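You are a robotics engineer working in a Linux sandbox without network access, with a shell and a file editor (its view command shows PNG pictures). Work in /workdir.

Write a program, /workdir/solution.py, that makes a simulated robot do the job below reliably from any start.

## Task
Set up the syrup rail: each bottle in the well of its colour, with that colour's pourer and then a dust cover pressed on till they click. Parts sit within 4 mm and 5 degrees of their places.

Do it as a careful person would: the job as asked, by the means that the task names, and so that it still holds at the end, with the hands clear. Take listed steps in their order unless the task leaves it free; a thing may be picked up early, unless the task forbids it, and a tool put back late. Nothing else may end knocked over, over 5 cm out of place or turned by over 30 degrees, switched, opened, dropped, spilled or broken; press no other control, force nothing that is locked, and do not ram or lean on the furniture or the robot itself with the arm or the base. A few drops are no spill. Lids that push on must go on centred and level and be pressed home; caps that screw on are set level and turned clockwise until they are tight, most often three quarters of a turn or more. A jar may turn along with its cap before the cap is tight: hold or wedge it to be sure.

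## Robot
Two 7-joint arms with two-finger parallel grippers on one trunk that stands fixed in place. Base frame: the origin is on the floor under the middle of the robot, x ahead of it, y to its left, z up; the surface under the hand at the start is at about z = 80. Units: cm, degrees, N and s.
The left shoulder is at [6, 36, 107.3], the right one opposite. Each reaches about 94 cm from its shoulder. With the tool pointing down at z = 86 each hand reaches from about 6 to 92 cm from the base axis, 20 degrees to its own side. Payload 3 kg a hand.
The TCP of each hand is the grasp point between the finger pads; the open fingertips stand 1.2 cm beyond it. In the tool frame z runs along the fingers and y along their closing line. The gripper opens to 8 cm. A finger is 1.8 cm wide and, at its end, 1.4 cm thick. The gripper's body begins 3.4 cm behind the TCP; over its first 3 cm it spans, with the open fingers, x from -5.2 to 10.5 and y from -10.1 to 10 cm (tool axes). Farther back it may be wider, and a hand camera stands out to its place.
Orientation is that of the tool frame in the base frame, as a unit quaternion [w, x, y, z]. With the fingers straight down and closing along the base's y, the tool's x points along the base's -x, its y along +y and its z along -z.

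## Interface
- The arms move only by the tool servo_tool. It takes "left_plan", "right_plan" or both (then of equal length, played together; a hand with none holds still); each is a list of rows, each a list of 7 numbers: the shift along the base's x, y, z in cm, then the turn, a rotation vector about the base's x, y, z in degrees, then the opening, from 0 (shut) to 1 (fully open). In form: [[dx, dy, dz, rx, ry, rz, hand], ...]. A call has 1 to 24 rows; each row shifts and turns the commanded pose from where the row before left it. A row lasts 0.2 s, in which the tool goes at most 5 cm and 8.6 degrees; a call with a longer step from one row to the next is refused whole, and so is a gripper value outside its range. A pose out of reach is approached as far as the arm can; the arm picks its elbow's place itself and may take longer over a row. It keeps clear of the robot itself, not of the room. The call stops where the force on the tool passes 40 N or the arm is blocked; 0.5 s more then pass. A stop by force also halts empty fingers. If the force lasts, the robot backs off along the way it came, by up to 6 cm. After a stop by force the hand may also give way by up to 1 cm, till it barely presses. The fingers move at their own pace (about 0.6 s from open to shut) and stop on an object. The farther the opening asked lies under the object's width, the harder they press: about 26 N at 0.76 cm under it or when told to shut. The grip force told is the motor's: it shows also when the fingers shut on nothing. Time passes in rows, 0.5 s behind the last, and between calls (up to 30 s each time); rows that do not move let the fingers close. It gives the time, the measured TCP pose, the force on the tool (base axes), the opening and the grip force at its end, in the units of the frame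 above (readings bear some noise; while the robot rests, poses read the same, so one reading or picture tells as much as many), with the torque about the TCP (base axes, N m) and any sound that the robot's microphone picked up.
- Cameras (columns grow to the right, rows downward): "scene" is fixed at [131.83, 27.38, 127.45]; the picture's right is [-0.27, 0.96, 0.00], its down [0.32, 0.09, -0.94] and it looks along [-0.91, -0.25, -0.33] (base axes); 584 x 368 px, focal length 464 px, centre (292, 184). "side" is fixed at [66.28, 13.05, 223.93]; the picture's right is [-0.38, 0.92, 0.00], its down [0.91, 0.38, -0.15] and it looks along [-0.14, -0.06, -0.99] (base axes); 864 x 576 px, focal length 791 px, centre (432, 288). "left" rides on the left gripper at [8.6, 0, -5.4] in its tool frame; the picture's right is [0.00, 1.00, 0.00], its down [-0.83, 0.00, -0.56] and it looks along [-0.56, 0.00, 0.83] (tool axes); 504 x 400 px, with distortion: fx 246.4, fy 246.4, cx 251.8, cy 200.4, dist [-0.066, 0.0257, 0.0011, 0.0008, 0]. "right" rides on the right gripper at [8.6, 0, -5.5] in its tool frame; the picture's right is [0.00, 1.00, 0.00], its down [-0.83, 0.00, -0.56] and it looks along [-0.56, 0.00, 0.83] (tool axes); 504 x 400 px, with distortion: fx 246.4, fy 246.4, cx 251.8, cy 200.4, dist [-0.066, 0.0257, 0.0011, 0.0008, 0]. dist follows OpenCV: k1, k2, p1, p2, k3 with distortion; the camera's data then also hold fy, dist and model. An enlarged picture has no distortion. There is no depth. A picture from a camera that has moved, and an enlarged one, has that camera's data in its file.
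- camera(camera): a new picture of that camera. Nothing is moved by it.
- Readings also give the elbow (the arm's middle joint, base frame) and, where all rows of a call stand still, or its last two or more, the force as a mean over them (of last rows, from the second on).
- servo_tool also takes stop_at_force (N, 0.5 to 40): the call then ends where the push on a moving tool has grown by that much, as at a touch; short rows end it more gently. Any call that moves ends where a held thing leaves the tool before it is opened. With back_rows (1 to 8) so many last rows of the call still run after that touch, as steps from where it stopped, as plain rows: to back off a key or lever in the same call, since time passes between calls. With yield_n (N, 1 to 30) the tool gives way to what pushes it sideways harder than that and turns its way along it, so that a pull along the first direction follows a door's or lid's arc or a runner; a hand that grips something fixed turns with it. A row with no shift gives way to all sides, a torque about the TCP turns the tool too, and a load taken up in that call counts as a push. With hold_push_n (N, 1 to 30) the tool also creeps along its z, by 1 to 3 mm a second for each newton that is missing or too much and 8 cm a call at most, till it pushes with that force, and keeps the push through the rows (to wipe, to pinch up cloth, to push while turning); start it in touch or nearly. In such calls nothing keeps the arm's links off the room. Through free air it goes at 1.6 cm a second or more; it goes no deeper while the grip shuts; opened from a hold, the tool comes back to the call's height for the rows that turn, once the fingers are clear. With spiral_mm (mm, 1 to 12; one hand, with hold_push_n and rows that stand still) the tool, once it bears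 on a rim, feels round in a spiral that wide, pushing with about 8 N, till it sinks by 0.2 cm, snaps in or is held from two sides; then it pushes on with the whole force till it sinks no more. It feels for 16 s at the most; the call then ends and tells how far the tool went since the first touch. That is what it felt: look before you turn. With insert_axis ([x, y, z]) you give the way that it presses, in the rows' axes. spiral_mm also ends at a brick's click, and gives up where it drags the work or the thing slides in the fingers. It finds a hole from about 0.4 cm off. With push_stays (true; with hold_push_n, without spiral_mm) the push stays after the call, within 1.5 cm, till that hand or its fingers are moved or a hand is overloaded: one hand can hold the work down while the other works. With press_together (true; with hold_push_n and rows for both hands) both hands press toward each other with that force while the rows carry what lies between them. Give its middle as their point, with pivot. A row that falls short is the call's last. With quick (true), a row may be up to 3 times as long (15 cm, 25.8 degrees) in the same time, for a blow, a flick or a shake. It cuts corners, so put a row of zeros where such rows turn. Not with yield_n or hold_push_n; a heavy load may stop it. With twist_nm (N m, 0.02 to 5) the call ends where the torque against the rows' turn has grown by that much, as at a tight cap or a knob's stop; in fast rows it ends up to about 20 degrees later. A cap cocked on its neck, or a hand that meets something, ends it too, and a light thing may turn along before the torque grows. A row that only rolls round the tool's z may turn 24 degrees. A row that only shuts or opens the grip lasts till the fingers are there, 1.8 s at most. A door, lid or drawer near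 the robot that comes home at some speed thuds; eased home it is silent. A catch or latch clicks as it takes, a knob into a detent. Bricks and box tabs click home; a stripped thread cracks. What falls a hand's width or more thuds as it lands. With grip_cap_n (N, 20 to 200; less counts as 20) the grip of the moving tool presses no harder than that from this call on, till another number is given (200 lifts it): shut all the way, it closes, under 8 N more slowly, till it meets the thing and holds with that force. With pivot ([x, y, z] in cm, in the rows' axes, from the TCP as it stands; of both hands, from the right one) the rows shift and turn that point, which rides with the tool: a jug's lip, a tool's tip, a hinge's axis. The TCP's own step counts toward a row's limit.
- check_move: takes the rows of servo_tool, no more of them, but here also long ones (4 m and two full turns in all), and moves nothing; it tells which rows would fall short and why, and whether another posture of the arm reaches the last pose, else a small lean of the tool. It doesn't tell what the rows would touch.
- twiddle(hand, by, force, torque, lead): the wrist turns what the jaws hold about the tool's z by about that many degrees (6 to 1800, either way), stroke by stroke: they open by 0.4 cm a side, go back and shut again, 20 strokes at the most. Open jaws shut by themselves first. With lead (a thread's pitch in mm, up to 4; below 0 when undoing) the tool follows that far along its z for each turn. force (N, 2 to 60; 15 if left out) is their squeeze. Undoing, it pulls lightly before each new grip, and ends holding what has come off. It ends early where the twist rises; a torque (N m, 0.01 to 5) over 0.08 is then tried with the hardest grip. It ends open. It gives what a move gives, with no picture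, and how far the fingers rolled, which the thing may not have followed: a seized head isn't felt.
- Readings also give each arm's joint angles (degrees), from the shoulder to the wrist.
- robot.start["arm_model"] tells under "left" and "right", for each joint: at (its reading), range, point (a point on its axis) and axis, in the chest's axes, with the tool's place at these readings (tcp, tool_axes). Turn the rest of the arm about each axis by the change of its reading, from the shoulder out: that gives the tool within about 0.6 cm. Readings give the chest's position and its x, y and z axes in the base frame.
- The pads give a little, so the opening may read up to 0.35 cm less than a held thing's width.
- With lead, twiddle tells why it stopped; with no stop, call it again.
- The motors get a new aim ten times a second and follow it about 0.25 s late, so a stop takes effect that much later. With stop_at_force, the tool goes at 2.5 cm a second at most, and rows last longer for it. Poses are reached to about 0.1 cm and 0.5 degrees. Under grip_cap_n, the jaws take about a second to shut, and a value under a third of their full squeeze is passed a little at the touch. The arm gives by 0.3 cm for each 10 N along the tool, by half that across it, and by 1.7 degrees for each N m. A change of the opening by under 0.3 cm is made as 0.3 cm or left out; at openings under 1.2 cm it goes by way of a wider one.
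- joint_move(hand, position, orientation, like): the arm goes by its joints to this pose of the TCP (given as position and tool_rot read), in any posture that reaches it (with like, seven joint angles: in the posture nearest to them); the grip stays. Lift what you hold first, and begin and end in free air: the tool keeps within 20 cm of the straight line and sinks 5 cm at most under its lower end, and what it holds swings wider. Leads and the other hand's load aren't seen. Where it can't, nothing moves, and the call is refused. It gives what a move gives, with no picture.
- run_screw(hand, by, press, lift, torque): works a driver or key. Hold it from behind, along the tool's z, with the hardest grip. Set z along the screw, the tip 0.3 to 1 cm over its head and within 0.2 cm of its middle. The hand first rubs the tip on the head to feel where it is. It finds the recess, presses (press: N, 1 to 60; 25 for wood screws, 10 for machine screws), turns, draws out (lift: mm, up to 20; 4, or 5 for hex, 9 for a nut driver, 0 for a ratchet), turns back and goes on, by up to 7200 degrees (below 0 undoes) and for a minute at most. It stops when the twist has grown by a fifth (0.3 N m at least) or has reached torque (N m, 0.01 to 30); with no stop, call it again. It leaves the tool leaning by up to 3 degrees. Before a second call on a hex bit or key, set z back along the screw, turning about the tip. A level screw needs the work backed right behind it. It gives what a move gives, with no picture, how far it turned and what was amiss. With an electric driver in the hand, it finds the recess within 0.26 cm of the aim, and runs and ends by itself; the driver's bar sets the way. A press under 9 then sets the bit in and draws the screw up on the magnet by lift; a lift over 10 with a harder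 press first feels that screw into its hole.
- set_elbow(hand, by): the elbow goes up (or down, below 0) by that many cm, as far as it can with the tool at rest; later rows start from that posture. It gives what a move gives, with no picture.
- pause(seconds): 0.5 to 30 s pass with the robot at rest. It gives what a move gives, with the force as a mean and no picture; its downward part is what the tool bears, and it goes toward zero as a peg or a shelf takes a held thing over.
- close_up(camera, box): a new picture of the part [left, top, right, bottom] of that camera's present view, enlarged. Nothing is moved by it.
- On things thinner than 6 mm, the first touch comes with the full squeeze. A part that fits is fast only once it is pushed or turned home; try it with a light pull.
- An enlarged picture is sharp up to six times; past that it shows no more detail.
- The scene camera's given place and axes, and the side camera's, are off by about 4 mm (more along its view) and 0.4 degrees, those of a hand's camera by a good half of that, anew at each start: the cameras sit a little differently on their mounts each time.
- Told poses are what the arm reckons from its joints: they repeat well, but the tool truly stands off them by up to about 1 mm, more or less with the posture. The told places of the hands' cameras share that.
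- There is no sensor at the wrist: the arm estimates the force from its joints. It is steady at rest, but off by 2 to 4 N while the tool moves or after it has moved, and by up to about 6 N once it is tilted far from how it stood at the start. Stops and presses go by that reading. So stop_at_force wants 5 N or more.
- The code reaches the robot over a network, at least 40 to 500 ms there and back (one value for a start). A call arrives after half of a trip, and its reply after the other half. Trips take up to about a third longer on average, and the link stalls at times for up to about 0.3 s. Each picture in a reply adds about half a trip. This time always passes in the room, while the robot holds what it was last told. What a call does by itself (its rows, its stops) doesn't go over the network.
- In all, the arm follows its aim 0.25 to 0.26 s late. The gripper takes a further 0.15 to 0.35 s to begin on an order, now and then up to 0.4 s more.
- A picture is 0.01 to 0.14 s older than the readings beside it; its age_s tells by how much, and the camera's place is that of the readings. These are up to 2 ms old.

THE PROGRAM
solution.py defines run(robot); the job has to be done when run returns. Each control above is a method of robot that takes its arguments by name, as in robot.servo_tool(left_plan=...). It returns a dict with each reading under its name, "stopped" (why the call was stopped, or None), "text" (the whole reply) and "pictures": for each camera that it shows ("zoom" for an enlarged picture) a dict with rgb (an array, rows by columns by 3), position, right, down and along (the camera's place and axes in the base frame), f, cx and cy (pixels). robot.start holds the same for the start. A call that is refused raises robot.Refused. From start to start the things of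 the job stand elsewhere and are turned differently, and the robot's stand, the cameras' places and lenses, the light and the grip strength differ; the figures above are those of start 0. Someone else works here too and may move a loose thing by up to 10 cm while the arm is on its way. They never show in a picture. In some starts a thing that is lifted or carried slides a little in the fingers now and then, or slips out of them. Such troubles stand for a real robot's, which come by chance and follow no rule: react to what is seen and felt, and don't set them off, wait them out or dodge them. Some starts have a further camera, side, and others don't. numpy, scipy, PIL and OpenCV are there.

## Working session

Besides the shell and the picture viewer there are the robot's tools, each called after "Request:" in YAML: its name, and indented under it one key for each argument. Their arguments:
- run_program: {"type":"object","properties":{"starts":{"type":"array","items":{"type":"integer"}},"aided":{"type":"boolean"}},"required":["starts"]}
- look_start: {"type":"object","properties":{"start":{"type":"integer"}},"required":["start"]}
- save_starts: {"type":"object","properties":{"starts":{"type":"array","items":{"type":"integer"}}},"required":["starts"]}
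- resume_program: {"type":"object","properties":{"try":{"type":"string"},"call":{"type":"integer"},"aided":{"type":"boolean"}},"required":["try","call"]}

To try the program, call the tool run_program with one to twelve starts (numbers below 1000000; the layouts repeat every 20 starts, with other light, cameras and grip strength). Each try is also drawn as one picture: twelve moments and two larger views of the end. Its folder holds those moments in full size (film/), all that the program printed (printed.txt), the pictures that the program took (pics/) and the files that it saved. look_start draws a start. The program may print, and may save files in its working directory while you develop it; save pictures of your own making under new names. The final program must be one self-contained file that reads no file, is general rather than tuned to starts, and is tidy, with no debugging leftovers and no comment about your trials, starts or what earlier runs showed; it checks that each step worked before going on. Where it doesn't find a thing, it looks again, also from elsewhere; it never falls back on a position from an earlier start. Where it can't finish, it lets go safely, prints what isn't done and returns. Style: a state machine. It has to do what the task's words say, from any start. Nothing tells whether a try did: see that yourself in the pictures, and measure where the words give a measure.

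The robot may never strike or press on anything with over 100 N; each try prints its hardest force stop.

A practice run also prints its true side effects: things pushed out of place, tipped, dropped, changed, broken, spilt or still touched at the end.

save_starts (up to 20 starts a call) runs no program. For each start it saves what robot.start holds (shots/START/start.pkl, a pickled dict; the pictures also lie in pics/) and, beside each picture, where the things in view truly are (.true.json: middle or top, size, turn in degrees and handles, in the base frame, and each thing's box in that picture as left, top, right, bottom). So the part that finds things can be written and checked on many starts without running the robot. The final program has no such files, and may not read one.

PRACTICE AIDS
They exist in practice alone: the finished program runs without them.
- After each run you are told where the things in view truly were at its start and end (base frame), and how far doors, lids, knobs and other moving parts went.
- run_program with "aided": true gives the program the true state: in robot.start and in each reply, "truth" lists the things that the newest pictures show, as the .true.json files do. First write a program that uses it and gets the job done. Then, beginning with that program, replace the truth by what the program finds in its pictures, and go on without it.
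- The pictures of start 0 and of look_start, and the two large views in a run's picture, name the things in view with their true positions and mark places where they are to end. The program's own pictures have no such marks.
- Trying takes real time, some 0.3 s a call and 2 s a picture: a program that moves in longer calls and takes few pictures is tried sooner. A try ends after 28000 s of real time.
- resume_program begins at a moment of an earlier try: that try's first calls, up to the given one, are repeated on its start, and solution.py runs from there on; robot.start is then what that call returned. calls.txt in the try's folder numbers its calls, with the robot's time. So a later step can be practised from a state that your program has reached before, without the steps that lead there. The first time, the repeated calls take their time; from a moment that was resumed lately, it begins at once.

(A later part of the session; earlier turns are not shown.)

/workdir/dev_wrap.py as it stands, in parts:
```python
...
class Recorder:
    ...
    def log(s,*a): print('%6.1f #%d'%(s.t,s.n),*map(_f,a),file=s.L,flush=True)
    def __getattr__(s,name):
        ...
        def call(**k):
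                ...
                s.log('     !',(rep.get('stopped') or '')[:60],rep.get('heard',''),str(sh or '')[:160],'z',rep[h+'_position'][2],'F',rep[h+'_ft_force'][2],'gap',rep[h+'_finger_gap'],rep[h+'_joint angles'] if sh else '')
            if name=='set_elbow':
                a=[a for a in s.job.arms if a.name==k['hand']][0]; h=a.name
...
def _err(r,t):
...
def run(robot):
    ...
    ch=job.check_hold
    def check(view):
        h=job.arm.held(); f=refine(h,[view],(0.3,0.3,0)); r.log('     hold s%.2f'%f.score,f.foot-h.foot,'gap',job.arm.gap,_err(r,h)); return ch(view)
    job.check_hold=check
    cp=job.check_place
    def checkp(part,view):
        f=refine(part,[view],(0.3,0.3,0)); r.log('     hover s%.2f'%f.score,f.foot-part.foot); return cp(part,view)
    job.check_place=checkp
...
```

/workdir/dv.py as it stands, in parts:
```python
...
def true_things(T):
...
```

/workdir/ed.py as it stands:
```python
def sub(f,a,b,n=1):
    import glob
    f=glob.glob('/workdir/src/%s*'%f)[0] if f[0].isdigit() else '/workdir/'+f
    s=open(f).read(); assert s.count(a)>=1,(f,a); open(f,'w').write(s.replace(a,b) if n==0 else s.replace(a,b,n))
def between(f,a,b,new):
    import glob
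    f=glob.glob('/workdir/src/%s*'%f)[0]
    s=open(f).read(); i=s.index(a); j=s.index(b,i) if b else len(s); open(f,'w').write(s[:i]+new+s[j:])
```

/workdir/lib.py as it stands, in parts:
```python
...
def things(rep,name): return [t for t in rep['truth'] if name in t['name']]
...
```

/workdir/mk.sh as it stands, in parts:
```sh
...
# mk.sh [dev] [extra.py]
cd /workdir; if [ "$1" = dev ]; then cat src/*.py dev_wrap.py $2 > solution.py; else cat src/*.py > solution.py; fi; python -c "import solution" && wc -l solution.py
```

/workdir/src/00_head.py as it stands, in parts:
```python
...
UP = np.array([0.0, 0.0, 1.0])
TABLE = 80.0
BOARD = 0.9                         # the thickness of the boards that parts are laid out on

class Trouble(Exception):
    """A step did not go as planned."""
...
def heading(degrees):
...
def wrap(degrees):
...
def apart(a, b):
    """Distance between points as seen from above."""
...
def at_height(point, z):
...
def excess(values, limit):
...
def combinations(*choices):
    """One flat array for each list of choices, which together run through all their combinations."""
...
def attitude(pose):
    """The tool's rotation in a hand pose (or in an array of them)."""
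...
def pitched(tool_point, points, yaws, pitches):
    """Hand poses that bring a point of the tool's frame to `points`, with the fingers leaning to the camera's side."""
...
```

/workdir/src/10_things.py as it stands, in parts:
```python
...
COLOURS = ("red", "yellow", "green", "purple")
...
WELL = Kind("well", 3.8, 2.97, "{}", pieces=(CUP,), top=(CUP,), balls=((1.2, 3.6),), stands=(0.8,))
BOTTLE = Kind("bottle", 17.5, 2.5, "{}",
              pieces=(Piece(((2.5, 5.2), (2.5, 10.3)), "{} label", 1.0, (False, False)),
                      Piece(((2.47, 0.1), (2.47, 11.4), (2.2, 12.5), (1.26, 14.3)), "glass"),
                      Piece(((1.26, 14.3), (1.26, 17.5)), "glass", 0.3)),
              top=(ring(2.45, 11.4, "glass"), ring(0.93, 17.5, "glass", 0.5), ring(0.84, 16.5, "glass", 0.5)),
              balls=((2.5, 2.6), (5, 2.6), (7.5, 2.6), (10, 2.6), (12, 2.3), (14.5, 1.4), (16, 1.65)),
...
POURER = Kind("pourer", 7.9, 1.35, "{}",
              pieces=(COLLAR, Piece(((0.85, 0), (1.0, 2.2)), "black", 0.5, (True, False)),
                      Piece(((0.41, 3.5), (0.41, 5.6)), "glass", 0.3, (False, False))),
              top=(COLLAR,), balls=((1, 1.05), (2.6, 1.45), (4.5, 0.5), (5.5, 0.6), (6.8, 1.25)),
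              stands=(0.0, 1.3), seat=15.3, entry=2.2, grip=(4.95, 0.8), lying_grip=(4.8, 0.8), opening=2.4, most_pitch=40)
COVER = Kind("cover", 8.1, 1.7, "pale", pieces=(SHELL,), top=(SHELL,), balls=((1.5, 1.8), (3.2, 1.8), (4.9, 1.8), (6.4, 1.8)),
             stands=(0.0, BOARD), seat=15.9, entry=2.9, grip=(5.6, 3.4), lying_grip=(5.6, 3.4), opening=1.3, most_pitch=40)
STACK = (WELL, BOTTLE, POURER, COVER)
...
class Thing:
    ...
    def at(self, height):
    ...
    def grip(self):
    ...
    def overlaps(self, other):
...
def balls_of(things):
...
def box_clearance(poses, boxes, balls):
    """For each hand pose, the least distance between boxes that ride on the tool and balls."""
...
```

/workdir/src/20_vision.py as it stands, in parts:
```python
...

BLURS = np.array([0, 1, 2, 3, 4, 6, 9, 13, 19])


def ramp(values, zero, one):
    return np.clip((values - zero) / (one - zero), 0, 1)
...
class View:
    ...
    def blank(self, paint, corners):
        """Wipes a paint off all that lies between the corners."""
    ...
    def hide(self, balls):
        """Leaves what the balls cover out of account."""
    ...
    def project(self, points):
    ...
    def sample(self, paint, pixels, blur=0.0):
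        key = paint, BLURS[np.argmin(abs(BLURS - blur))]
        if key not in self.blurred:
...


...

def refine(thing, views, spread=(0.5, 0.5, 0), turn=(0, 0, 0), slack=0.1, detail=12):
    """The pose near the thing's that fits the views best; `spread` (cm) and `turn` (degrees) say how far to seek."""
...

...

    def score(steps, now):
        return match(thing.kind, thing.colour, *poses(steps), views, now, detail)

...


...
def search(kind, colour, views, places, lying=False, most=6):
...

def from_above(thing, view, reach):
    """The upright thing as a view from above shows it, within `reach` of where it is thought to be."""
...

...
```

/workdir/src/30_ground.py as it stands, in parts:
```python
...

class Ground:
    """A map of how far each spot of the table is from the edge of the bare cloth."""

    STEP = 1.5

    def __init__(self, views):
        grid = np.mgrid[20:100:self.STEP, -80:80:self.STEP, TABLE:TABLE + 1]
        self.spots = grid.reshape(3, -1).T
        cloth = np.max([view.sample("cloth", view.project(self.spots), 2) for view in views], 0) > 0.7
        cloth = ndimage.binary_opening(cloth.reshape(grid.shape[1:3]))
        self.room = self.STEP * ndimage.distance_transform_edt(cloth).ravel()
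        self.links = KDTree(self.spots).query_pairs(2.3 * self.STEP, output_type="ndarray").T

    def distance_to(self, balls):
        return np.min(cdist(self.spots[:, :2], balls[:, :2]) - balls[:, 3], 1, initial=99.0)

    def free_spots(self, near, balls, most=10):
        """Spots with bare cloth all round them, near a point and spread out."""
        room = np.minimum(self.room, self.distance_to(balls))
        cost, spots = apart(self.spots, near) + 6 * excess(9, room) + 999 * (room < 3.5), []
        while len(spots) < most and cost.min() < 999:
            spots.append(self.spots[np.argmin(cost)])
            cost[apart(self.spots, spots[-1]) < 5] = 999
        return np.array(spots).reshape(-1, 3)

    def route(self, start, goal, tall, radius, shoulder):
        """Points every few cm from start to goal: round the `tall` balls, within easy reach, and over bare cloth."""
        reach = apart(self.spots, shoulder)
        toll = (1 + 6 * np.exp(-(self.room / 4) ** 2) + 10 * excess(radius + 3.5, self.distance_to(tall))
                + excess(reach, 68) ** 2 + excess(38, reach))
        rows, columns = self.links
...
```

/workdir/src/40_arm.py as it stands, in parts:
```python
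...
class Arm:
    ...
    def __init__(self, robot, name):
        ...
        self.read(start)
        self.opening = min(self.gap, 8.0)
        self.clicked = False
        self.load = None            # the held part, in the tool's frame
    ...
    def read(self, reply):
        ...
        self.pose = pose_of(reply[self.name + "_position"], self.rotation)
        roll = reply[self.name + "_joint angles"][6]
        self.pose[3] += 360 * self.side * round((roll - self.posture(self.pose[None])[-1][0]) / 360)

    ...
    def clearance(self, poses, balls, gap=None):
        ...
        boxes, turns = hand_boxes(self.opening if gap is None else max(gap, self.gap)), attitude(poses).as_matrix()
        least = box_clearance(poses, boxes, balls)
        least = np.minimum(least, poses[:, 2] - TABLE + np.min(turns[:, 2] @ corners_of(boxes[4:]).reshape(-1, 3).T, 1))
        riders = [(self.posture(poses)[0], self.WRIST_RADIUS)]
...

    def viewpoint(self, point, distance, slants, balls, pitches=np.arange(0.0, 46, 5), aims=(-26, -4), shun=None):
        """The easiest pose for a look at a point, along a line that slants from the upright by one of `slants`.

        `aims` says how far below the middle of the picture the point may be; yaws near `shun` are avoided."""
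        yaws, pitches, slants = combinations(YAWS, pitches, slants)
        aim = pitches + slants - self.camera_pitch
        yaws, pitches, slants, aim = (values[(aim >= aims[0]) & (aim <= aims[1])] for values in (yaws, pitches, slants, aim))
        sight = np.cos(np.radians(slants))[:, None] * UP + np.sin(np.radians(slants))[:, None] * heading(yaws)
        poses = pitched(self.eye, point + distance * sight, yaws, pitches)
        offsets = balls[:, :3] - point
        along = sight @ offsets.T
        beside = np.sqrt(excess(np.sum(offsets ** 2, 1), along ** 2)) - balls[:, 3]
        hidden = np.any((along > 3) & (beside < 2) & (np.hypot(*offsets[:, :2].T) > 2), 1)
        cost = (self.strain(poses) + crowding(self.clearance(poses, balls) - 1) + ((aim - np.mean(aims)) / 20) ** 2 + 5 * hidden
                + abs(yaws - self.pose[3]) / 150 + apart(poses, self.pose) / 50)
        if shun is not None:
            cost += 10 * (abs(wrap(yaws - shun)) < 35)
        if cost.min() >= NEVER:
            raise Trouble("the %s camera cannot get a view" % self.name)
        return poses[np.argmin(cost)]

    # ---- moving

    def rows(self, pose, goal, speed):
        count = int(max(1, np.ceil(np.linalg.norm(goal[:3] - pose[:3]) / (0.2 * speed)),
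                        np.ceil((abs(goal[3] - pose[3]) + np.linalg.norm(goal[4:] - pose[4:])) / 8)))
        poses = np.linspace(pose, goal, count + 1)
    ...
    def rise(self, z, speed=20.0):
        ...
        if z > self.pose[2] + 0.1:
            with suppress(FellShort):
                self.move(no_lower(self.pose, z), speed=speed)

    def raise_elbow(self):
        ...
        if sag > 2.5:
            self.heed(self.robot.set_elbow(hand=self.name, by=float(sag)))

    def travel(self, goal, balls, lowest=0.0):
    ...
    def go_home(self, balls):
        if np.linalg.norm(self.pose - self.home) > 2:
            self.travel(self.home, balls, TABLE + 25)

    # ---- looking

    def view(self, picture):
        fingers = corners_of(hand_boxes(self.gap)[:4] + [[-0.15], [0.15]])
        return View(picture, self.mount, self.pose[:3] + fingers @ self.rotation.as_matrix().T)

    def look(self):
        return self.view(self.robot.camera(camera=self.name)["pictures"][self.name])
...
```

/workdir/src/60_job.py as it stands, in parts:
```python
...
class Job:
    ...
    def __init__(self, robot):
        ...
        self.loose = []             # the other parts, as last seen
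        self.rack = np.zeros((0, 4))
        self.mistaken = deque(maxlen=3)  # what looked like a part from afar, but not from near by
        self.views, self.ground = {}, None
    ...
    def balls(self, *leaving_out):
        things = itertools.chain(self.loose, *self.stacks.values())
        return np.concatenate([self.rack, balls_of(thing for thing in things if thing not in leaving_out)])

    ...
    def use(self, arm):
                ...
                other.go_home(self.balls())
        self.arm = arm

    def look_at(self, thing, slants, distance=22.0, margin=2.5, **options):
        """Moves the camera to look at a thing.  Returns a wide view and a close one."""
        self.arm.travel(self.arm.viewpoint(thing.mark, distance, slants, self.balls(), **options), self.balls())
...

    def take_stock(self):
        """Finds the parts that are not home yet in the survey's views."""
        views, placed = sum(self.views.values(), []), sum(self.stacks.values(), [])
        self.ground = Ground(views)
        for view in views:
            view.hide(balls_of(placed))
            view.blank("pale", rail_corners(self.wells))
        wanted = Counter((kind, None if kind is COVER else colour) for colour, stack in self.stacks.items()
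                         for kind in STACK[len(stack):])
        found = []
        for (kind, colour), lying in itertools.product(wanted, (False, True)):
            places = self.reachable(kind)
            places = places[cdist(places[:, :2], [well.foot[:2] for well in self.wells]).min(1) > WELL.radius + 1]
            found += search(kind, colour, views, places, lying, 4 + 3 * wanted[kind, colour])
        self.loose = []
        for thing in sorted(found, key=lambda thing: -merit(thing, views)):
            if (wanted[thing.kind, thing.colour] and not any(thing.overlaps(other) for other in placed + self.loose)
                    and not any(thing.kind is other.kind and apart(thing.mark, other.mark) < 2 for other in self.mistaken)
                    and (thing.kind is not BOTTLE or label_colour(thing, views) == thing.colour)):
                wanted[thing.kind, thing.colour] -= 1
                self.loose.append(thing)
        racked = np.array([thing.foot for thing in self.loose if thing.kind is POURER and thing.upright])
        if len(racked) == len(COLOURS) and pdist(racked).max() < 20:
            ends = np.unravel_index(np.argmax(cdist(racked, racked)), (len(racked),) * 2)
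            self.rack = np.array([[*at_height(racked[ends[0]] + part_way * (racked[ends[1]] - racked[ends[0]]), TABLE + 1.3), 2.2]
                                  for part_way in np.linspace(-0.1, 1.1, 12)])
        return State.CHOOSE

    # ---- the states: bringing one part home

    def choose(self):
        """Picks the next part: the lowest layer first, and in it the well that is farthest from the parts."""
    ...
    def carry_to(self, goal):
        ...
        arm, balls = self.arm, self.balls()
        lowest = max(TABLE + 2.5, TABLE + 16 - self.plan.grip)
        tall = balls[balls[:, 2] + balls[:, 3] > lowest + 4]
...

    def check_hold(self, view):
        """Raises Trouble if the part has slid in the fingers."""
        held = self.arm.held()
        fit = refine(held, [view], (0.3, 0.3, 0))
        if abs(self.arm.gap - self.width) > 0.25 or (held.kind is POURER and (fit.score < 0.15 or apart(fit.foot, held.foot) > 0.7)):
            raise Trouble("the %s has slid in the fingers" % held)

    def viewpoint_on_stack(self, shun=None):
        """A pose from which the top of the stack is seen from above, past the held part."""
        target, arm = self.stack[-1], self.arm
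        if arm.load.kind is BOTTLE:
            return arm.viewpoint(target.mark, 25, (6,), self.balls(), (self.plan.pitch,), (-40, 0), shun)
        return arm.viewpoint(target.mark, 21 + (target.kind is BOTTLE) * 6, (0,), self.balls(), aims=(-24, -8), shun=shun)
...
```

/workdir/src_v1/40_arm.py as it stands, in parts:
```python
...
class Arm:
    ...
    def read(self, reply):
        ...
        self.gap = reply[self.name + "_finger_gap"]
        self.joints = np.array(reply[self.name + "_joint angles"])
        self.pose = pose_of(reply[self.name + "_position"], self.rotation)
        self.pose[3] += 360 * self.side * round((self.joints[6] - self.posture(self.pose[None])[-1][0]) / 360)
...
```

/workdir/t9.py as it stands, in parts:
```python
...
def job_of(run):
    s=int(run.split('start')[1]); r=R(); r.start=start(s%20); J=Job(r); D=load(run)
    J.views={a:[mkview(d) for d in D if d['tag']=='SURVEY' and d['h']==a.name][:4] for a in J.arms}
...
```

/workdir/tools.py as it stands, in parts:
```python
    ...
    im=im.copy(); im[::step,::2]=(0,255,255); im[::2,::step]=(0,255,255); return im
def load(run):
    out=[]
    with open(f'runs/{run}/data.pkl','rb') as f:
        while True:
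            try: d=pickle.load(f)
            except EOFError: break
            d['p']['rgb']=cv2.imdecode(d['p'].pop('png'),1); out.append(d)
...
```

```bash
cd /workdir && for s in 11 13; do grep -v "^   [a-z]" runs/015_start$s/log.txt | grep -n -e "LOCATE > PICK" -e "!" -e "PICK >" | tail -n +13 | cut -c1-200 | head; python - $s <<'E'
import sys,numpy as np
for l in open('/workdir/runs/015_start%s/joints.txt'%sys.argv[1]):
    f=l.strip().split(';')
    if f[1]=='ELBOW': continue
    p=np.array(eval(f[3]))
    if np.hypot(p[0]-71.5,p[1]-46.4)<17 and p[2]<99 and int(f[0])>140: print(l.strip())
E
done; sed -n 247,256p runs/015_start0/log.txt | cut -c1-260; awk -F';' '$1>=572 && $1<=600' runs/015_start0/joints.txt | grep right | cut -c1-170
```

```text
566;LOCATE;left;[72.81, 56.48, 93.06];[-0.241, 0.663, 0.667, 0.239];[6.3, 35.2, -19.1, 96.3, -38.1, 50.2, -73.7];5.4
569;LOCATE;left;[72.9, 62.0, 97.46];[-0.09, 0.703, 0.699, 0.094];[-12.3, 32.8, -7.5, 88.2, -12.3, 54.7, -102.1];5.4
778;LOCATE;left;[73.83, 55.01, 94.35];[-0.243, 0.664, 0.664, 0.243];[-15.9, 34.7, 10.2, 92.4, -54.5, 61.1, -66.6];5.4
781;LOCATE;left;[73.91, 60.64, 98.72];[-0.091, 0.703, 0.699, 0.093];[-32.8, 34.8, 20.6, 84.5, -29.8, 61.3, -92.3];5.4
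188;LOCATE;left;[71.14, 34.04, 95.56];[-0.157, -0.508, 0.809, -0.251];[-5.3, 27.8, -1.3, 99.1, 39.5, 63.8, 36.5];5.37
189;LOCATE;left;[77.65, 30.76, 91.68];[-0.242, -0.664, 0.665, -0.244];[-3.7, 42.9, -1.2, 81.4, 45.1, 67.3, 62.9];5.37
315;LOCATE;left;[77.36, 31.55, 91.53];[0.237, 0.666, -0.664, 0.245];[-21.7, 44.2, 22.3, 84.0, 28.4, 60.3, 69.6];5.37
458;LOCATE;left;[73.42, 55.49, 92.91];[-0.243, 0.664, 0.663, 0.244];[-14.0, 35.1, 7.1, 93.6, -54.0, 58.7, -66.0];5.37
461;LOCATE;left;[73.45, 61.02, 97.25];[-0.09, 0.704, 0.699, 0.092];[-30.4, 34.4, 16.4, 86.5, -27.5, 58.5, -93.3];5.37
662;LOCATE;left;[76.89, 48.49, 93.0];[-0.196, 0.732, 0.612, 0.228];[-19.3, 38.3, 20.0, 89.6, -56.6, 59.8, -71.5];5.37
665;LOCATE;left;[77.12, 54.71, 97.35];[-0.071, 0.811, 0.57, 0.111];[-35.1, 38.1, 29.5, 85.0, -36.6, 57.3, -102.8];5.37
777;LOCATE;left;[75.1, 55.68, 91.57];[-0.264, 0.604, 0.72, 0.219];[-7.5, 42.6, 0.3, 82.1, -44.9, 66.1, -64.2];5.37
780;LOCATE;left;[74.11, 60.99, 95.97];[-0.1, 0.637, 0.759, 0.085];[-24.1, 37.2, 9.4, 82.2, -23.6, 61.1, -85.2];5.37
1175.8 #570 LOCATE > SURVEY cpu0
1195.9 #582      !   ['row 1'] z 118.33 F 1.8 gap 8.01 [-163.4, 57.0, 146.8, 139.8, -27.3, 92.2, -94.2]
1195.9 #582 SURVEY RAISED FellShort('the right arm fell short')
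1195.9 #582 PRINT Trouble in state SURVEY: the right arm fell short
1195.9 #582 CHOOSE > LOCATE green green pourer@[53.94, -38.87, 81.3] s0.51 cpu0
1201.8 #588 LOCATE > SURVEY cpu0
1219.5 #599      !   ['row 1'] z 118.24 F -0.1 gap 8.01 [-163.5, 57.0, 146.7, 139.9, -27.3, 92.0, -94.1]
1219.5 #599 SURVEY RAISED FellShort('the right arm fell short')
1219.5 #599 PRINT Trouble in state SURVEY: the right arm fell short
1219.5 #599 CHOOSE > SURVEY green green pourer@[53.94, -38.87, 81.3] s0.51 cpu0
572;SURVEY;right;[46.62, -37.64, 112.77];[0.152, 0.692, -0.689, 0.153];[-110.6, 41.4, 132.3, 134.3, -50.0, 93.3, -52.1];8.01
573;ELBOW;right;by 4.7 got 4.2 moved 0.06;[-147.6, 27.3, 159.5, 136.7, -34.2, 78.3, -65.8];1182.1
575;SURVEY;right;[58.63, -28.23, 114.01];[-0.125, -0.695, 0.697, -0.123];[-120.8, 2.9, 136.8, 110.9, -21.8, 78.2, -67.9];8.01
577;SURVEY;right;[60.64, -8.33, 114.01];[-0.123, -0.695, 0.698, -0.122];[-112.3, -21.0, 137.0, 86.2, -3.8, 87.0, -63.9];8.01
579;SURVEY;right;[44.61, -16.21, 114.04];[0.122, 0.698, -0.695, 0.124];[-102.5, 20.2, 142.3, 123.6, -26.8, 87.5, -42.5];8.01
581;SURVEY;right;[31.92, -54.05, 118.28];[0.002, -0.706, 0.708, 0.001];[-133.6, 78.2, 138.4, 136.6, -43.8, 110.6, -72.6];8.01
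582;ELBOW;right;by 15.8 got 10.5 moved 0.13;[-163.4, 57.0, 146.8, 139.8, -27.3, 92.2, -94.2];1195.9
583;LOCATE;right;[53.93, -39.6, 98.67];[0.0, 0.707, -0.707, -0.001];[-105.7, 21.8, 102.8, 136.5, -27.2, 52.0, -74.2];8.01
586;LOCATE;right;[53.88, -32.0, 98.75];[0.092, 0.702, -0.701, 0.092];[-100.1, 10.2, 110.1, 135.1, -30.0, 55.2, -60.7];8.01
589;SURVEY;right;[53.93, -31.91, 107.99];[0.092, 0.702, -0.701, 0.092];[-106.3, 20.5, 121.5, 127.5, -33.5, 71.9, -59.5];8.01
590;SURVEY;right;[58.99, -39.43, 114.64];[0.092, 0.702, -0.701, 0.092];[-104.5, 15.7, 112.3, 113.2, -30.0, 77.4, -73.3];8.01
592;SURVEY;right;[69.9, -24.18, 113.95];[0.112, 0.753, -0.635, 0.134];[-115.2, -30.3, 117.1, 86.7, 6.8, 76.9, -95.4];8.01
594;SURVEY;right;[68.21, -6.28, 114.12];[0.06, 0.926, -0.335, 0.163];[-109.3, -27.6, 128.3, 85.3, 3.7, 67.7, -117.2];8.01
596;SURVEY;right;[51.7, -13.93, 114.54];[0.043, 0.932, -0.339, 0.125];[-92.7, 20.7, 129.6, 122.2, -32.6, 70.9, -90.9];8.01
598;SURVEY;right;[31.92, -54.03, 118.25];[0.002, -0.706, 0.708, 0.001];[-141.9, 71.5, 139.2, 137.7, -39.6, 104.3, -78.6];8.01
599;ELBOW;right;by 12.4 got 7.1 moved 0.09;[-163.5, 57.0, 146.7, 139.9, -27.3, 92.0, -94.1];1219.5
600;SURVEY;right;[47.06, -34.75, 114.1];[0.122, 0.696, -0.696, 0.122];[-123.1, 32.6, 142.0, 132.4, -37.5, 85.3, -58.2];8.01
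```

```bash
cd /workdir && grep -h ELBOW runs/015_*/joints.txt | awk -F';' '{print $4}' | awk '{b=$2;g=$4;m=$6; n++; if(g<b-2)bad++; if(m>0.3)mv++; if(m>mx)mx=m} END{print n,"calls; short",bad,"moved>0.3",mv,"max",mx}'; grep -h ELBOW runs/015_start0/joints.txt | head -12 | cut -c1-140; grep -v "^   [a-z]" runs/015_start15/log.txt | sed -n 11,52p | cut -c1-170
```

```text
122 calls; short 21 moved>0.3  max 0.18
2;ELBOW;right;by 3.3 got 3.0 moved 0.10;[-21.1, -45.3, -9.8, 141.6, -6.8, 83.3, -117.2];4.9
12;ELBOW;left;by 8.2 got 7.6 moved 0.07;[-16.1, -45.8, -13.1, 141.4, -9.4, 83.8, -114.1];23.8
32;ELBOW;right;by 3.9 got 3.4 moved 0.04;[-15.8, -45.8, -13.4, 141.3, -9.6, 84.1, -114.0];56.1
138;ELBOW;left;by 9.8 got 9.3 moved 0.05;[-18.2, -45.9, -11.6, 141.8, -8.7, 83.7, -115.3];260.5
222;ELBOW;right;by 9.9 got 9.4 moved 0.07;[-17.4, -46.1, -12.3, 141.5, -8.8, 84.1, -115.0];426.3
363;ELBOW;right;by 4.6 got 4.0 moved 0.07;[-16.6, -46.0, -12.9, 141.6, -9.3, 83.7, -114.5];729.4
368;ELBOW;left;by 2.8 got 2.2 moved 0.04;[42.3, 33.1, 24.1, 87.5, -31.4, 63.3, -82.7];740.1
561;ELBOW;right;by 2.6 got 2.0 moved 0.06;[-96.6, 17.0, 142.6, 122.6, -26.3, 72.3, -84.8];1149.6
564;ELBOW;right;by 12.9 got 7.6 moved 0.11;[-163.4, 56.9, 146.6, 139.9, -27.4, 91.9, -94.2];1169.7
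573;ELBOW;right;by 4.7 got 4.2 moved 0.06;[-147.6, 27.3, 159.5, 136.7, -34.2, 78.3, -65.8];1182.1
582;ELBOW;right;by 15.8 got 10.5 moved 0.13;[-163.4, 57.0, 146.8, 139.8, -27.3, 92.2, -94.2];1195.9
599;ELBOW;right;by 12.4 got 7.1 moved 0.09;[-163.5, 57.0, 146.7, 139.9, -27.3, 92.0, -94.1];1219.5
 135.5 #59      ! stopped in row 12 (left hand): the force on the tool changed   z 94.93 F -3.0 gap 3.15 
 146.1 #64 CHOOSE > LOCATE purple purple bottle@[49.92, 20.61, 80.0] s0.82 cpu0
 155.3 #70      above purple bottle@[50.3, 20.87, 79.71] s0.58 d [0.13, -0.12, -0.29] err[0.2, 0.07, -0.24] tilt0 violet
 155.3 #70 LOCATE > PICK purple bottle@[50.3, 20.87, 80.0] s0.58 err[0.2, 0.07, 0.05] tilt0 violet right cost 0.5 pitch 10 yaws 10 10  cpu1
 160.6 #73      hover s0.42 [-0.07, 0.0, 0.0]
 166.2 #75 PICK > CARRY 3.14 z 95.08 cpu0
 174.0 #81      hold s0.49 [0.05, -0.02, 0.0] gap 3.14 err[0.12, 0.02, -0.04] tilt1 violet
 174.0 #82      above purple well@[72.11, -4.58, 81.06] s0.86 d [0.05, 0.18, 0.26] 
 186.3 #88      ! stopped in row 17 (right hand): the force on the tool change   z 95.9 F -2.6 gap 3.14 
 195.5 #92 CHOOSE > LOCATE green green bottle@[59.27, 42.42, 80.9] s0.44 cpu0
 201.6 #98      above green bottle@[59.4, 42.42, 80.88] s0.91 d [-0.03, 0.02, -0.02] err[-0.0, 0.12, 0.03] tilt0 mint
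 201.6 #98 LOCATE > PICK green bottle@[59.4, 42.42, 80.9] s0.91 err[-0.0, 0.12, 0.05] tilt0 mint left cost 1.1 pitch 5 yaws 40 -20  cpu1
 206.5 #100      hover s0.50 [0.1, -0.07, 0.0]
 212.1 #102 PICK > CARRY 3.04 z 95.89 cpu0
 219.3 #106      hold s0.40 [0.19, 0.15, 0.0] gap 2.96 err[-0.42, -0.23, 0.05] tilt5 mint
 219.3 #107      above green well@[70.45, 3.21, 81.31] s0.79 d [0.04, 0.1, 0.51] 
 230.1 #113      ! stopped in row 6 (left hand): the force on the tool changed    z 99.53 F -2.4 gap 2.96 
 235.4 #117      ! stopped in row 6 (left hand): the force on the tool changed    z 99.57 F -5.0 gap 2.96 
 240.7 #121      ! stopped in row 5 (left hand): the force on the tool changed    z 99.51 F -2.9 gap 2.96 
 246.0 #125      ! stopped in row 5 (left hand): the force on the tool changed    z 99.57 F -1.6 gap 2.96 
 251.3 #129      ! stopped in row 6 (left hand): the force on the tool changed    z 99.54 F -4.0 gap 2.96 
 256.7 #133      ! stopped in row 6 (left hand): the force on the tool changed    z 99.57 F -4.0 gap 2.96 
 262.0 #137      ! stopped in row 6 (left hand): the force on the tool changed    z 99.51 F -1.9 gap 2.96 
 267.4 #141      ! stopped in row 6 (left hand): the force on the tool changed    z 99.49 F -4.0 gap 2.96 
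 272.7 #145      ! stopped in row 5 (left hand): the force on the tool changed    z 99.55 F -3.5 gap 2.96 
 273.8 #146 INSERT RAISED Trouble('the green bottle does not go in')
 273.8 #146 PRINT Trouble in state INSERT: the green bottle does not go in
 281.4 #150      ! stopped in row 12 (left hand): the force on the tool changed   z 95.14 F -4.3 gap 2.96 
 285.0 #152 CHOOSE > LOCATE green green bottle@[57.63, -0.55, 80.0] s0.91 cpu0
 291.9 #161      above green bottle@[57.09, -3.3, 79.59] s0.70 d [-0.05, -0.02, -0.41] err[0.09, -0.1, -0.36] tilt0 mint
 291.9 #161 LOCATE > PICK green bottle@[57.09, -3.3, 80.0] s0.70 err[0.09, -0.1, 0.05] tilt0 mint left cost 0.4 pitch 5 yaws -20 -20  cpu1
 294.7 #163      hover s0.47 [-0.04, 0.04, 0.0]
 300.9 #165 PICK > CARRY 3.06 z 95.01 cpu0
 305.2 #169      hold s0.43 [0.13, -0.01, 0.0] gap 3.0 err[-0.18, 0.05, 0.04] tilt3 mint
 305.2 #170      above green well@[70.47, 3.11, 81.25] s0.86 d [0.03, -0.09, 0.45] 
 315.7 #176      ! stopped in row 6 (left hand): the force on the tool changed    z 99.52 F -1.9 gap 3.0 
 321.0 #180      ! stopped in row 6 (left hand): the force on the tool changed    z 99.56 F -4.3 gap 2.98 
 328.8 #184      ! stopped in row 17 (left hand): the force on the tool changed   z 95.9 F -2.4 gap 2.98 
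 332.9 #186 CHOOSE > LOCATE yellow yellow bottle@[50.18, 43.31, 80.0] s0.39 cpu0
 339.4 #192      above yellow bottle@[50.47, 43.12, 80.92] s0.81 d [0.01, 0.01, 0.02] err[0.07, 0.02, 0.07] tilt0 honey
 339.4 #192 LOCATE > PICK yellow bottle@[50.47, 43.12, 80.9] s0.81 err[0.07, 0.02, 0.05] tilt0 honey left cost 0.0 pitch 0 yaws 140 140  cpu1
 345.2 #194      hover s0.45 [0.02, -0.07, 0.0]
```

```bash
cd /workdir && grep -v "^   [a-z]" runs/015_start15/log.txt | sed -n 4,11p | cut -c1-170; python - <<'E'
from ed import *
sub('20','''BLURS = np.array([0, 1, 2, 3, 4, 6, 9, 13, 19])


''','')
sub('20','key = paint, BLURS[np.argmin(abs(BLURS - blur))]','key = paint, round(blur if blur < 4 else 1.4 ** round(np.log(blur) / np.log(1.4)))')
between('30','class Ground:','    def distance_to','''class Ground:
    """A map of how far each spot of the table is from the edge of the bare cloth."""

    STEP = 1.5

    def __init__(self, views):
        grid = np.mgrid[20:100:self.STEP, -80:80:self.STEP, TABLE:TABLE + 1]
        self.shape, self.spots = grid.shape[1:3], grid.reshape(3, -1).T
        self.cloth = ndimage.binary_opening(self.see_cloth(views, 0))
        self.room = self.STEP * ndimage.distance_transform_edt(self.cloth).ravel()
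        self.links = KDTree(self.spots).query_pairs(2.3 * self.STEP, output_type="ndarray").T

    def see_cloth(self, views, height):
        """For the points at a height over the spots: whether the cloth is seen through them, in two views if possible."""
        pixels = [view.project(self.spots + height * UP) for view in views]
        votes = sum(view.sample("cloth", at, 2) > 0.7 for view, at in zip(views, pixels))
        seen = sum(view.sample("seen", at) > 0.5 for view, at in zip(views, pixels))
        return (votes > (seen > 3)).reshape(self.shape)

    def clutter(self, views, known):
        """Balls that fill whatever stands on the cloth or behind it, away from the known things."""
        solid = ~self.cloth & np.logical_or.accumulate(self.cloth) & ndimage.binary_dilation(self.cloth, iterations=2)
        solid &= (self.distance_to(known) > 6).reshape(self.shape)
        balls = []
        for height in np.arange(1.5, 15, 2.5):
            solid &= ~self.see_cloth(views, height)
            balls += [[*spot + height * UP, 1.5] for spot in self.spots[solid.ravel()]]
        return np.array(balls).reshape(-1, 4)

''')
E
cat > t15.py <<'E'
from t9 import *
ims=[]
for run in sys.argv[1:]:
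    J,D=job_of(run); V=sum(J.views.values(),[]); T={}
    for d in D[:8]:
        for t in d['truth'] or []: T[t['name'],tuple(np.round(t['centre']))]=t
    T=true_things(T.values()); G=Ground(V); B=G.clutter(V,balls_of(T)); print(run,len(B))
    im=np.zeros((*G.shape,3),np.uint8); im[G.cloth]=(0,70,70)
    for b in B: im[int(round((b[0]-20)/1.5)),int(round((b[1]+80)/1.5))]=(255,int(255-(b[2]-80)*17),0)
    for t in T: im[int(round((t.foot[0]-20)/1.5)),int(round((t.foot[1]+80)/1.5))]=(255,255,255)
    ims.append(cv2.resize(im[::-1,::-1],None,fx=5,fy=5,interpolation=cv2.INTER_NEAREST))
montage(ims+[cv2.resize(V[i].picture['rgb'],None,fx=.675,fy=.675) for i in (1,5)],2,'m.png')
E
python t15.py 015_start0 015_start4 015_start11 015_start13 015_start15 015_start17
```

```text
  77.7 #44 CHOOSE > LOCATE purple purple bottle@[49.48, 34.19, 80.0] s0.45 cpu0
 113.6 #50      above purple bottle@[49.61, 34.11, 80.87] s0.82 d [-0.02, -0.04, -0.03] err[-0.09, 0.01, 0.02] tilt0 violet
 113.6 #50 LOCATE > PICK purple bottle@[49.61, 34.11, 80.9] s0.82 err[-0.09, 0.01, 0.05] tilt0 violet left cost 2.8 pitch 15 yaws 30 -20  cpu1
 121.8 #53      hover s0.47 [0.09, 0.07, 0.0]
 128.1 #55 PICK > CARRY 3.15 z 95.84 cpu0
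 128.1 #55 CARRY RAISED Trouble('the left camera cannot get a view')
 128.1 #55 PRINT Trouble in state CARRY: the left camera cannot get a view
 135.5 #59      ! stopped in row 12 (left hand): the force on the tool changed   z 94.93 F -3.0 gap 3.15 
015_start0 957
015_start4 1065
015_start11 911
015_start13 1201
015_start15 1095
015_start17 1064
```

View /workdir/m.png

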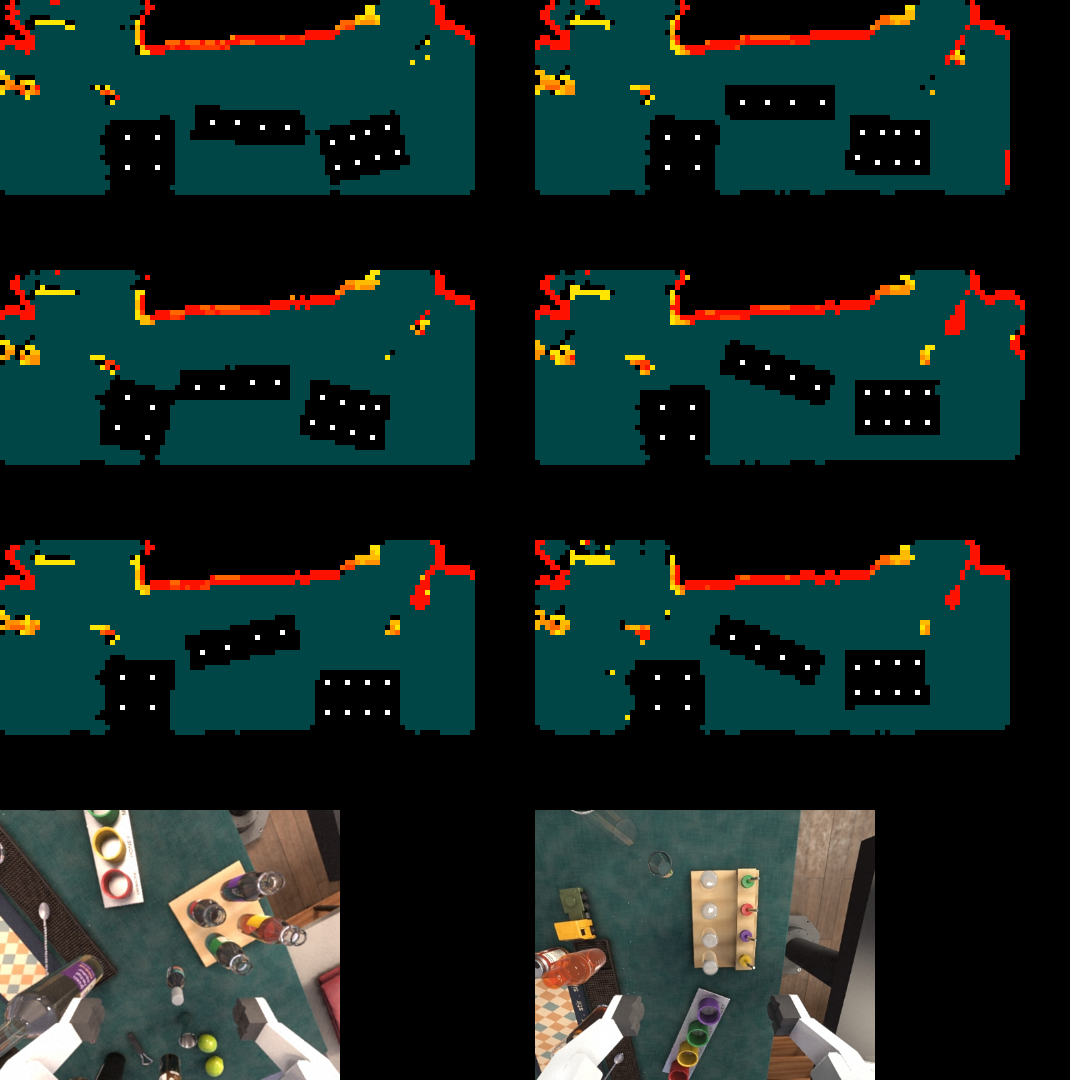

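```bash
cd /workdir && python - <<'E'
from ed import *
between('30','        balls = []\n','    def distance_to','''        points = np.zeros((0, 3))
        for height in np.arange(1.5, 15, 3):
            solid &= ~self.see_cloth(views, height)
            points = np.r_[points, self.spots[solid.ravel()] + height * UP]
        points = points[np.unique(points // 3, axis=0, return_index=True)[1]]
        return np.column_stack([points, np.full(len(points), 1.8)])

''')
between('20','def refine(','    def score(steps','''def refine(thing, views, spread=(0.5, 0.5, 0), turn=(0, 0, 0), slack=0.1, detail=12, frame=np.eye(3), pivot=None):
    """The pose near the thing's that fits the views best.

    `spread` (cm) and `turn` (degrees) say how far to seek along and about the axes of `frame`;
    turns are about the height `pivot`."""
    pivot = pivot or thing.kind.mark

    def poses(steps):
        axes = Rotation.from_rotvec(steps[:, 3:] @ frame, degrees=True).apply(thing.axis)
        return thing.at(pivot) + steps[:, :3] @ frame - pivot * axes, axes

''')
between('40','    def viewpoint(','    # ---- moving','''    def viewpoint(self, point, distance, slants, balls, pitches=np.arange(0.0, 46, 5), aims=(-26, -4), shun=None):
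        """The easiest pose for a look at a point, along a line that slants from the upright by one of `slants`.

        `aims` says how far below the middle of the picture the point may be; yaws near `shun` are avoided."""
        choices = np.array(combinations(YAWS, pitches, slants, (0, 2, 4, 7, 11)))
        aim = choices[1] + choices[2] - self.camera_pitch
        yaws, pitches, slants, farther = choices[:, (aim >= aims[0]) & (aim <= aims[1])]
        sight = np.cos(np.radians(slants))[:, None] * UP + np.sin(np.radians(slants))[:, None] * heading(yaws)
        poses = pitched(self.eye, point + (distance + farther)[:, None] * sight, yaws, pitches)
        offsets = balls[:, :3] - point
        along = sight @ offsets.T
        beside = np.sqrt(excess(np.sum(offsets ** 2, 1), along ** 2)) - balls[:, 3]
        hidden = np.any((along > 3) & (beside < 2) & (np.hypot(*offsets[:, :2].T) > 2), 1)
        cost = (self.strain(poses) + NEVER * (poses[:, 2] < SAFE) + 5 * hidden + farther / 5
                + ((pitches + slants - self.camera_pitch - np.mean(aims)) / 20) ** 2
                + abs(yaws - self.pose[3]) / 150 + apart(poses, self.pose) / 50)
        if shun is not None:
            cost += 10 * (abs(wrap(yaws - shun)) < 35)
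        possible = cost < NEVER
        if possible.any():
            cost[possible] += crowding(self.clearance(poses[possible], balls) - 1)
        if cost.min() >= NEVER:
            raise Trouble("the %s camera cannot get a view" % self.name)
        return poses[np.argmin(cost)]

''')
sub('00','BOARD = 0.9 ','SAFE = TABLE + 16                   # a hand at this height passes over the glasses and the like\nBOARD = 0.9 ')
sub('40','''        least = box_clearance(poses, boxes, balls)
''','''        balls = balls[np.all((balls[:, :3] > poses[:, :3].min(0) - 30) & (balls[:, :3] < poses[:, :3].max(0) + 30), 1)]
        least = box_clearance(poses, boxes, balls)
''')
sub('40','''        roll = reply[self.name + "_joint angles"][6]
        self.pose[3] += 360 * self.side * round((roll - self''','''        self.joints = np.array(reply[self.name + "_joint angles"])
        self.pose[3] += 360 * self.side * round((self.joints[6] - self''')
sub('40','''        self.opening = min(self.gap, 8.0)
''','''        self.easy_joints = self.joints
        self.opening = min(self.gap, 8.0)
''')
sub('40','''            self.heed(self.robot.set_elbow(hand=self.name, by=float(sag)))
''','''            with suppress(FellShort):
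                self.heed(self.robot.set_elbow(hand=self.name, by=float(sag)))
''')
sub('40','''            self.travel(self.home, balls, TABLE + 25)
''','''            self.travel(self.home, balls, TABLE + 25)

    def unwind(self, balls):
        """If the shoulder's joints have wound up against each other, goes home and straightens them."""
        if max(abs(self.joints[[0, 2]])) > 100:
            self.go_home(balls)
            self.heed(self.robot.joint_move(hand=self.name, position=self.pose[:3].tolist(), like=self.easy_joints.tolist(),
                                            orientation=np.roll(self.rotation.as_quat(), 1).tolist()))
''')
sub('60','''        self.arm = arm

''','''        self.arm = arm
        arm.unwind(self.balls())

''')
sub('60','''        self.rack = np.zeros((0, 4))
''','''        self.fixtures = None        # balls that fill the rack and whatever else stands about
''')
sub('60','''        return np.concatenate([self.rack, balls_of(thing for thing in things if thing not in leaving_out)])''',
'''        return np.r_[self.fixtures, balls_of(thing for thing in things if thing not in leaving_out)]''')
sub('60','self.fixtures = None       ','self.fixtures = np.zeros((0, 4)) ')
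between('60','    def take_stock(','    # ---- the states: bringing','''    def take_stock(self):
        """Finds the parts that are not home yet in the survey's views."""
        views, placed = sum(self.views.values(), []), sum(self.stacks.values(), [])
        first_time, self.ground = not self.ground, Ground(views)
        for view in views:
            view.hide(balls_of(placed))
            view.blank("pale", rail_corners(self.wells))
        wanted = Counter((kind, None if kind is COVER else colour) for colour, stack in self.stacks.items()
                         for kind in STACK[len(stack):])
        found = []
        for (kind, colour), lying in itertools.product(wanted, (False, True)):
            places = self.reachable(kind)
            places = places[cdist(places[:, :2], [well.foot[:2] for well in self.wells]).min(1) > WELL.radius + 1]
            found += search(kind, colour, views, places, lying, 4 + 3 * wanted[kind, colour])
        self.loose = []
        for thing in sorted(found, key=lambda thing: -merit(thing, views)):
            if wanted[thing.kind, thing.colour] and self.believable(thing, views, placed + self.loose):
                wanted[thing.kind, thing.colour] -= 1
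                self.loose.append(thing)
        if first_time:
            self.fixtures = np.r_[self.ground.clutter(views, self.balls()), rack_under(self.loose)]
        return State.CHOOSE

    def believable(self, thing, views, others):
        """Whether a find can be a part, and has not been looked at in vain already."""
        return (merit(thing, views) > 0.2 and not any(thing.overlaps(other) for other in others)
                and not np.any(apart(self.fixtures[self.fixtures[:, 2] > TABLE + 4], thing.mark) < 2)
                and not any(thing.kind is other.kind and apart(thing.mark, other.mark) < 2 for other in self.mistaken)
                and (thing.kind is not BOTTLE or label_colour(thing, views) == thing.colour))

''')
sub('20','''def from_above(''','''def rack_under(things):
    """Balls that fill the rack, if the pourers stand in it."""
    feet = np.array([thing.foot for thing in things if thing.kind is POURER and thing.upright])
    if len(feet) < len(COLOURS) or pdist(feet).max() > 20:
        return np.zeros((0, 4))
    first, last = feet[list(np.unravel_index(np.argmax(cdist(feet, feet)), (len(feet), len(feet))))]
    return np.array([[*at_height(first + way * (last - first), TABLE + 1.3), 2.2] for way in np.linspace(-0.1, 1.1, 12)])


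def from_above(''')
sub('60','lowest = max(TABLE + 2.5, TABLE + 16 - self.plan.grip)','lowest = max(TABLE + 2.5, SAFE - self.plan.grip)')
sub('60','''arm.viewpoint(target.mark, 25, (6,), self.balls(), (self.plan.pitch,), (-40, 0), shun)''',
 '''arm.viewpoint(target.mark, 25, (6, 1, -4, -9), self.balls(), (self.plan.pitch,), (-30, -20), shun)''')
between('60','    def check_hold(','    def viewpoint_on_stack','''    def check_hold(self, view):
        """Sees how the part sits in the fingers, and allows for it if it has slid or turned there."""
        arm, plan, held = self.arm, self.plan, self.arm.held()
        tool = arm.rotation.as_matrix().T
        stayed = refine(held, [view], (0.15, 0.15, 0.15), frame=tool)
        slid = refine(held, [view], (0.15, 0.15, 0.8), (0, 6, 0), frame=tool, pivot=plan.grip)
        self.fits = held, stayed, slid

''')
s=open('dev_wrap.py').read()
i=s.index('    def check(view):'); j=s.index('    job.check_hold=check')
s=s[:i]+'''    def check(view):
        try: return ch(view)
        finally:
            h,a,b=job.fits; R=job.arm.rotation.as_matrix(); tl=np.degrees(np.cross(h.axis,b.axis)@R[:,1])
            r.log('     hold %.2f/%.2f'%(a.score,b.score),'turn %.1f'%tl,(b.at(job.plan.grip)-h.at(job.plan.grip))@R,'gap',job.arm.gap,_err(r,h),'htilt %.0f'%np.degrees(np.arccos(min(1,h.axis[2]))))
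'''+s[j:]
s=s.replace("            if name=='set_elbow':","            if name=='joint_move': s.log('     joint_move',rep[k['hand']+'_joint angles'])\n            if name=='set_elbow':")
open('dev_wrap.py','w').write(s)
E
cat > t16.py <<'E'
from t9 import *
for run in sys.argv[1:]:
    J,D=job_of(run); V=sum(J.views.values(),[]); t0=time.time()
    W=find_wells(V,J.reachable(WELL)); J.stacks={w.colour:[w] for w in W}; J.take_stock(); out='%s %d fix%d %.0fs '%(run,len(J.loose),len(J.fixtures),time.time()-t0); t0=time.time()
    for t in J.loose:
        if t.kind is POURER: t.bend=180.; t.foot[2]=81.3
        else: t.foot[2]=80.9
    J.use=lambda a:None
    for k in range(12):
        J.choose(); p=J.plan
        if p is None: out+=' NONE'
        else:
            a=J.arm=p.arm; out+=' %s%d:%.0f%s'%(a.name[0],p.pitch,p.cost,'' if J.to_seat else '!')
            try:
                for sl in((-25,25),(0,)): a.viewpoint(J.part.mark,28 if J.part.kind is BOTTLE else 22,sl,J.balls())
                a.pose=p.pick; a.rotation=attitude(p.pick); a.take(J.part); J.loose.remove(J.part); a.opening=a.gap=J.part.grip[1]; J.viewpoint_on_stack()
            except Trouble as e: out+='(%s)'%e
            a.load=None; a.opening=5
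        if J.part in J.loose: J.loose.remove(J.part)
        J.stack.append(J.seated(J.part.kind))
    print(out,'%.0fs'%(time.time()-t0),flush=True)
E
(python t16.py 015_start0 015_start4 015_start11 >o1.txt 2>&1 & python t16.py 015_start13 015_start15 015_start17 > o2.txt 2>&1; wait); cat o1.txt o2.txt; python t14.py 015_start0 139
```

```text
015_start0 12 fix378 43s  l0:0 l0:0 l0:0 l0:0 r15:9 l0:1 r0:1 r0:0 l0:2 r10:1 r0:0 r0:0 5s
015_start13 12 fix485 43s  l5:1 l0:0 l0:0 l0:0 l20:10 l10:2 r15:3 r0:0 l20:3 r25:4 r15:1 r0:0 5s
015_start15 12 fix427 38s  l15:3 l5:1 l0:0 l0:0 l10:6 l0:1 r15:5 r10:4 l0:2 l20:3 r20:4 r15:3 3s
015_start17 12 fix422 36s  l0:0 l0:0 l0:0 l0:0 l15:7 l0:1 r15:3 r0:0 l15:2 l20:4 r15:1 r0:0 3s
blob 0.423073 0.5361098 [np.float64(37.692341841928624), np.float64(42.05255228898936)]
[(array([ 52.44, -33.1 ,  81.3 ]), array([0., 0., 1.]), np.float64(0.69)), (array([ 52.47, -32.87,  80.  ]), array([0., 0., 1.]), np.float64(0.61)), (array([ 52.21, -35.25,  82.65]), array([0.1, 1. , 0. ]), np.float64(0.41)), (array([ 52.57, -29.57,  82.65]), array([-0.1, -1. ,  0. ]), np.float64(0.41)), (array([ 55.4 , -34.36,  82.65]), array([-0.9,  0.4,  0. ]), np.float64(0.32))]
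```

```bash
cd /workdir; cat o1.txt; sed -i 's/^def load(run):/def load(run,most=10**6,tags=None):/; s/        while True:/        while len(out)<most:/; s/            except EOFError: break/            except EOFError: break\n            if tags and d["tag"] not in tags: continue/' tools.py && sed -i 's/J=Job(r); D=load(run)/J=Job(r); D=load(run,8)/' t9.py && (python t16.py 015_start4 >o1.txt 2>&1 & python t16.py 015_start11 > o2.txt 2>&1; wait); cat o1.txt o2.txt; grep -n "def check_hold" -A9 src/60_job.py
```

```text
015_start0 12 fix378 43s  l0:0 l0:0 l0:0 l0:0 r15:9 l0:1 r0:1 r0:0 l0:2 r10:1 r0:0 r0:0 5s
015_start4 12 fix425 45s  l15:2 l5:1 l0:0 l0:0 l10:7 l0:2 r15:3 r0:2 l15:3 l20:4 r15:3 r0:1 5s
015_start11 12 fix360 47s  l5:0 l0:0 l0:0 l0:0 l20:6 l0:2 r15:3 r0:1 l5:4 r20:4 r10:2 r0:0 5s
277:    def check_hold(self, view):
278-        """Sees how the part sits in the fingers, and allows for it if it has slid or turned there."""
279-        arm, plan, held = self.arm, self.plan, self.arm.held()
280-        tool = arm.rotation.as_matrix().T
281-        stayed = refine(held, [view], (0.15, 0.15, 0.15), frame=tool)
282-        slid = refine(held, [view], (0.15, 0.15, 0.8), (0, 6, 0), frame=tool, pivot=plan.grip)
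283-        self.fits = held, stayed, slid
284-
285-    def viewpoint_on_stack(self, shun=None):
286-        """A pose from which the top of the stack is seen from above, past the held part."""
```

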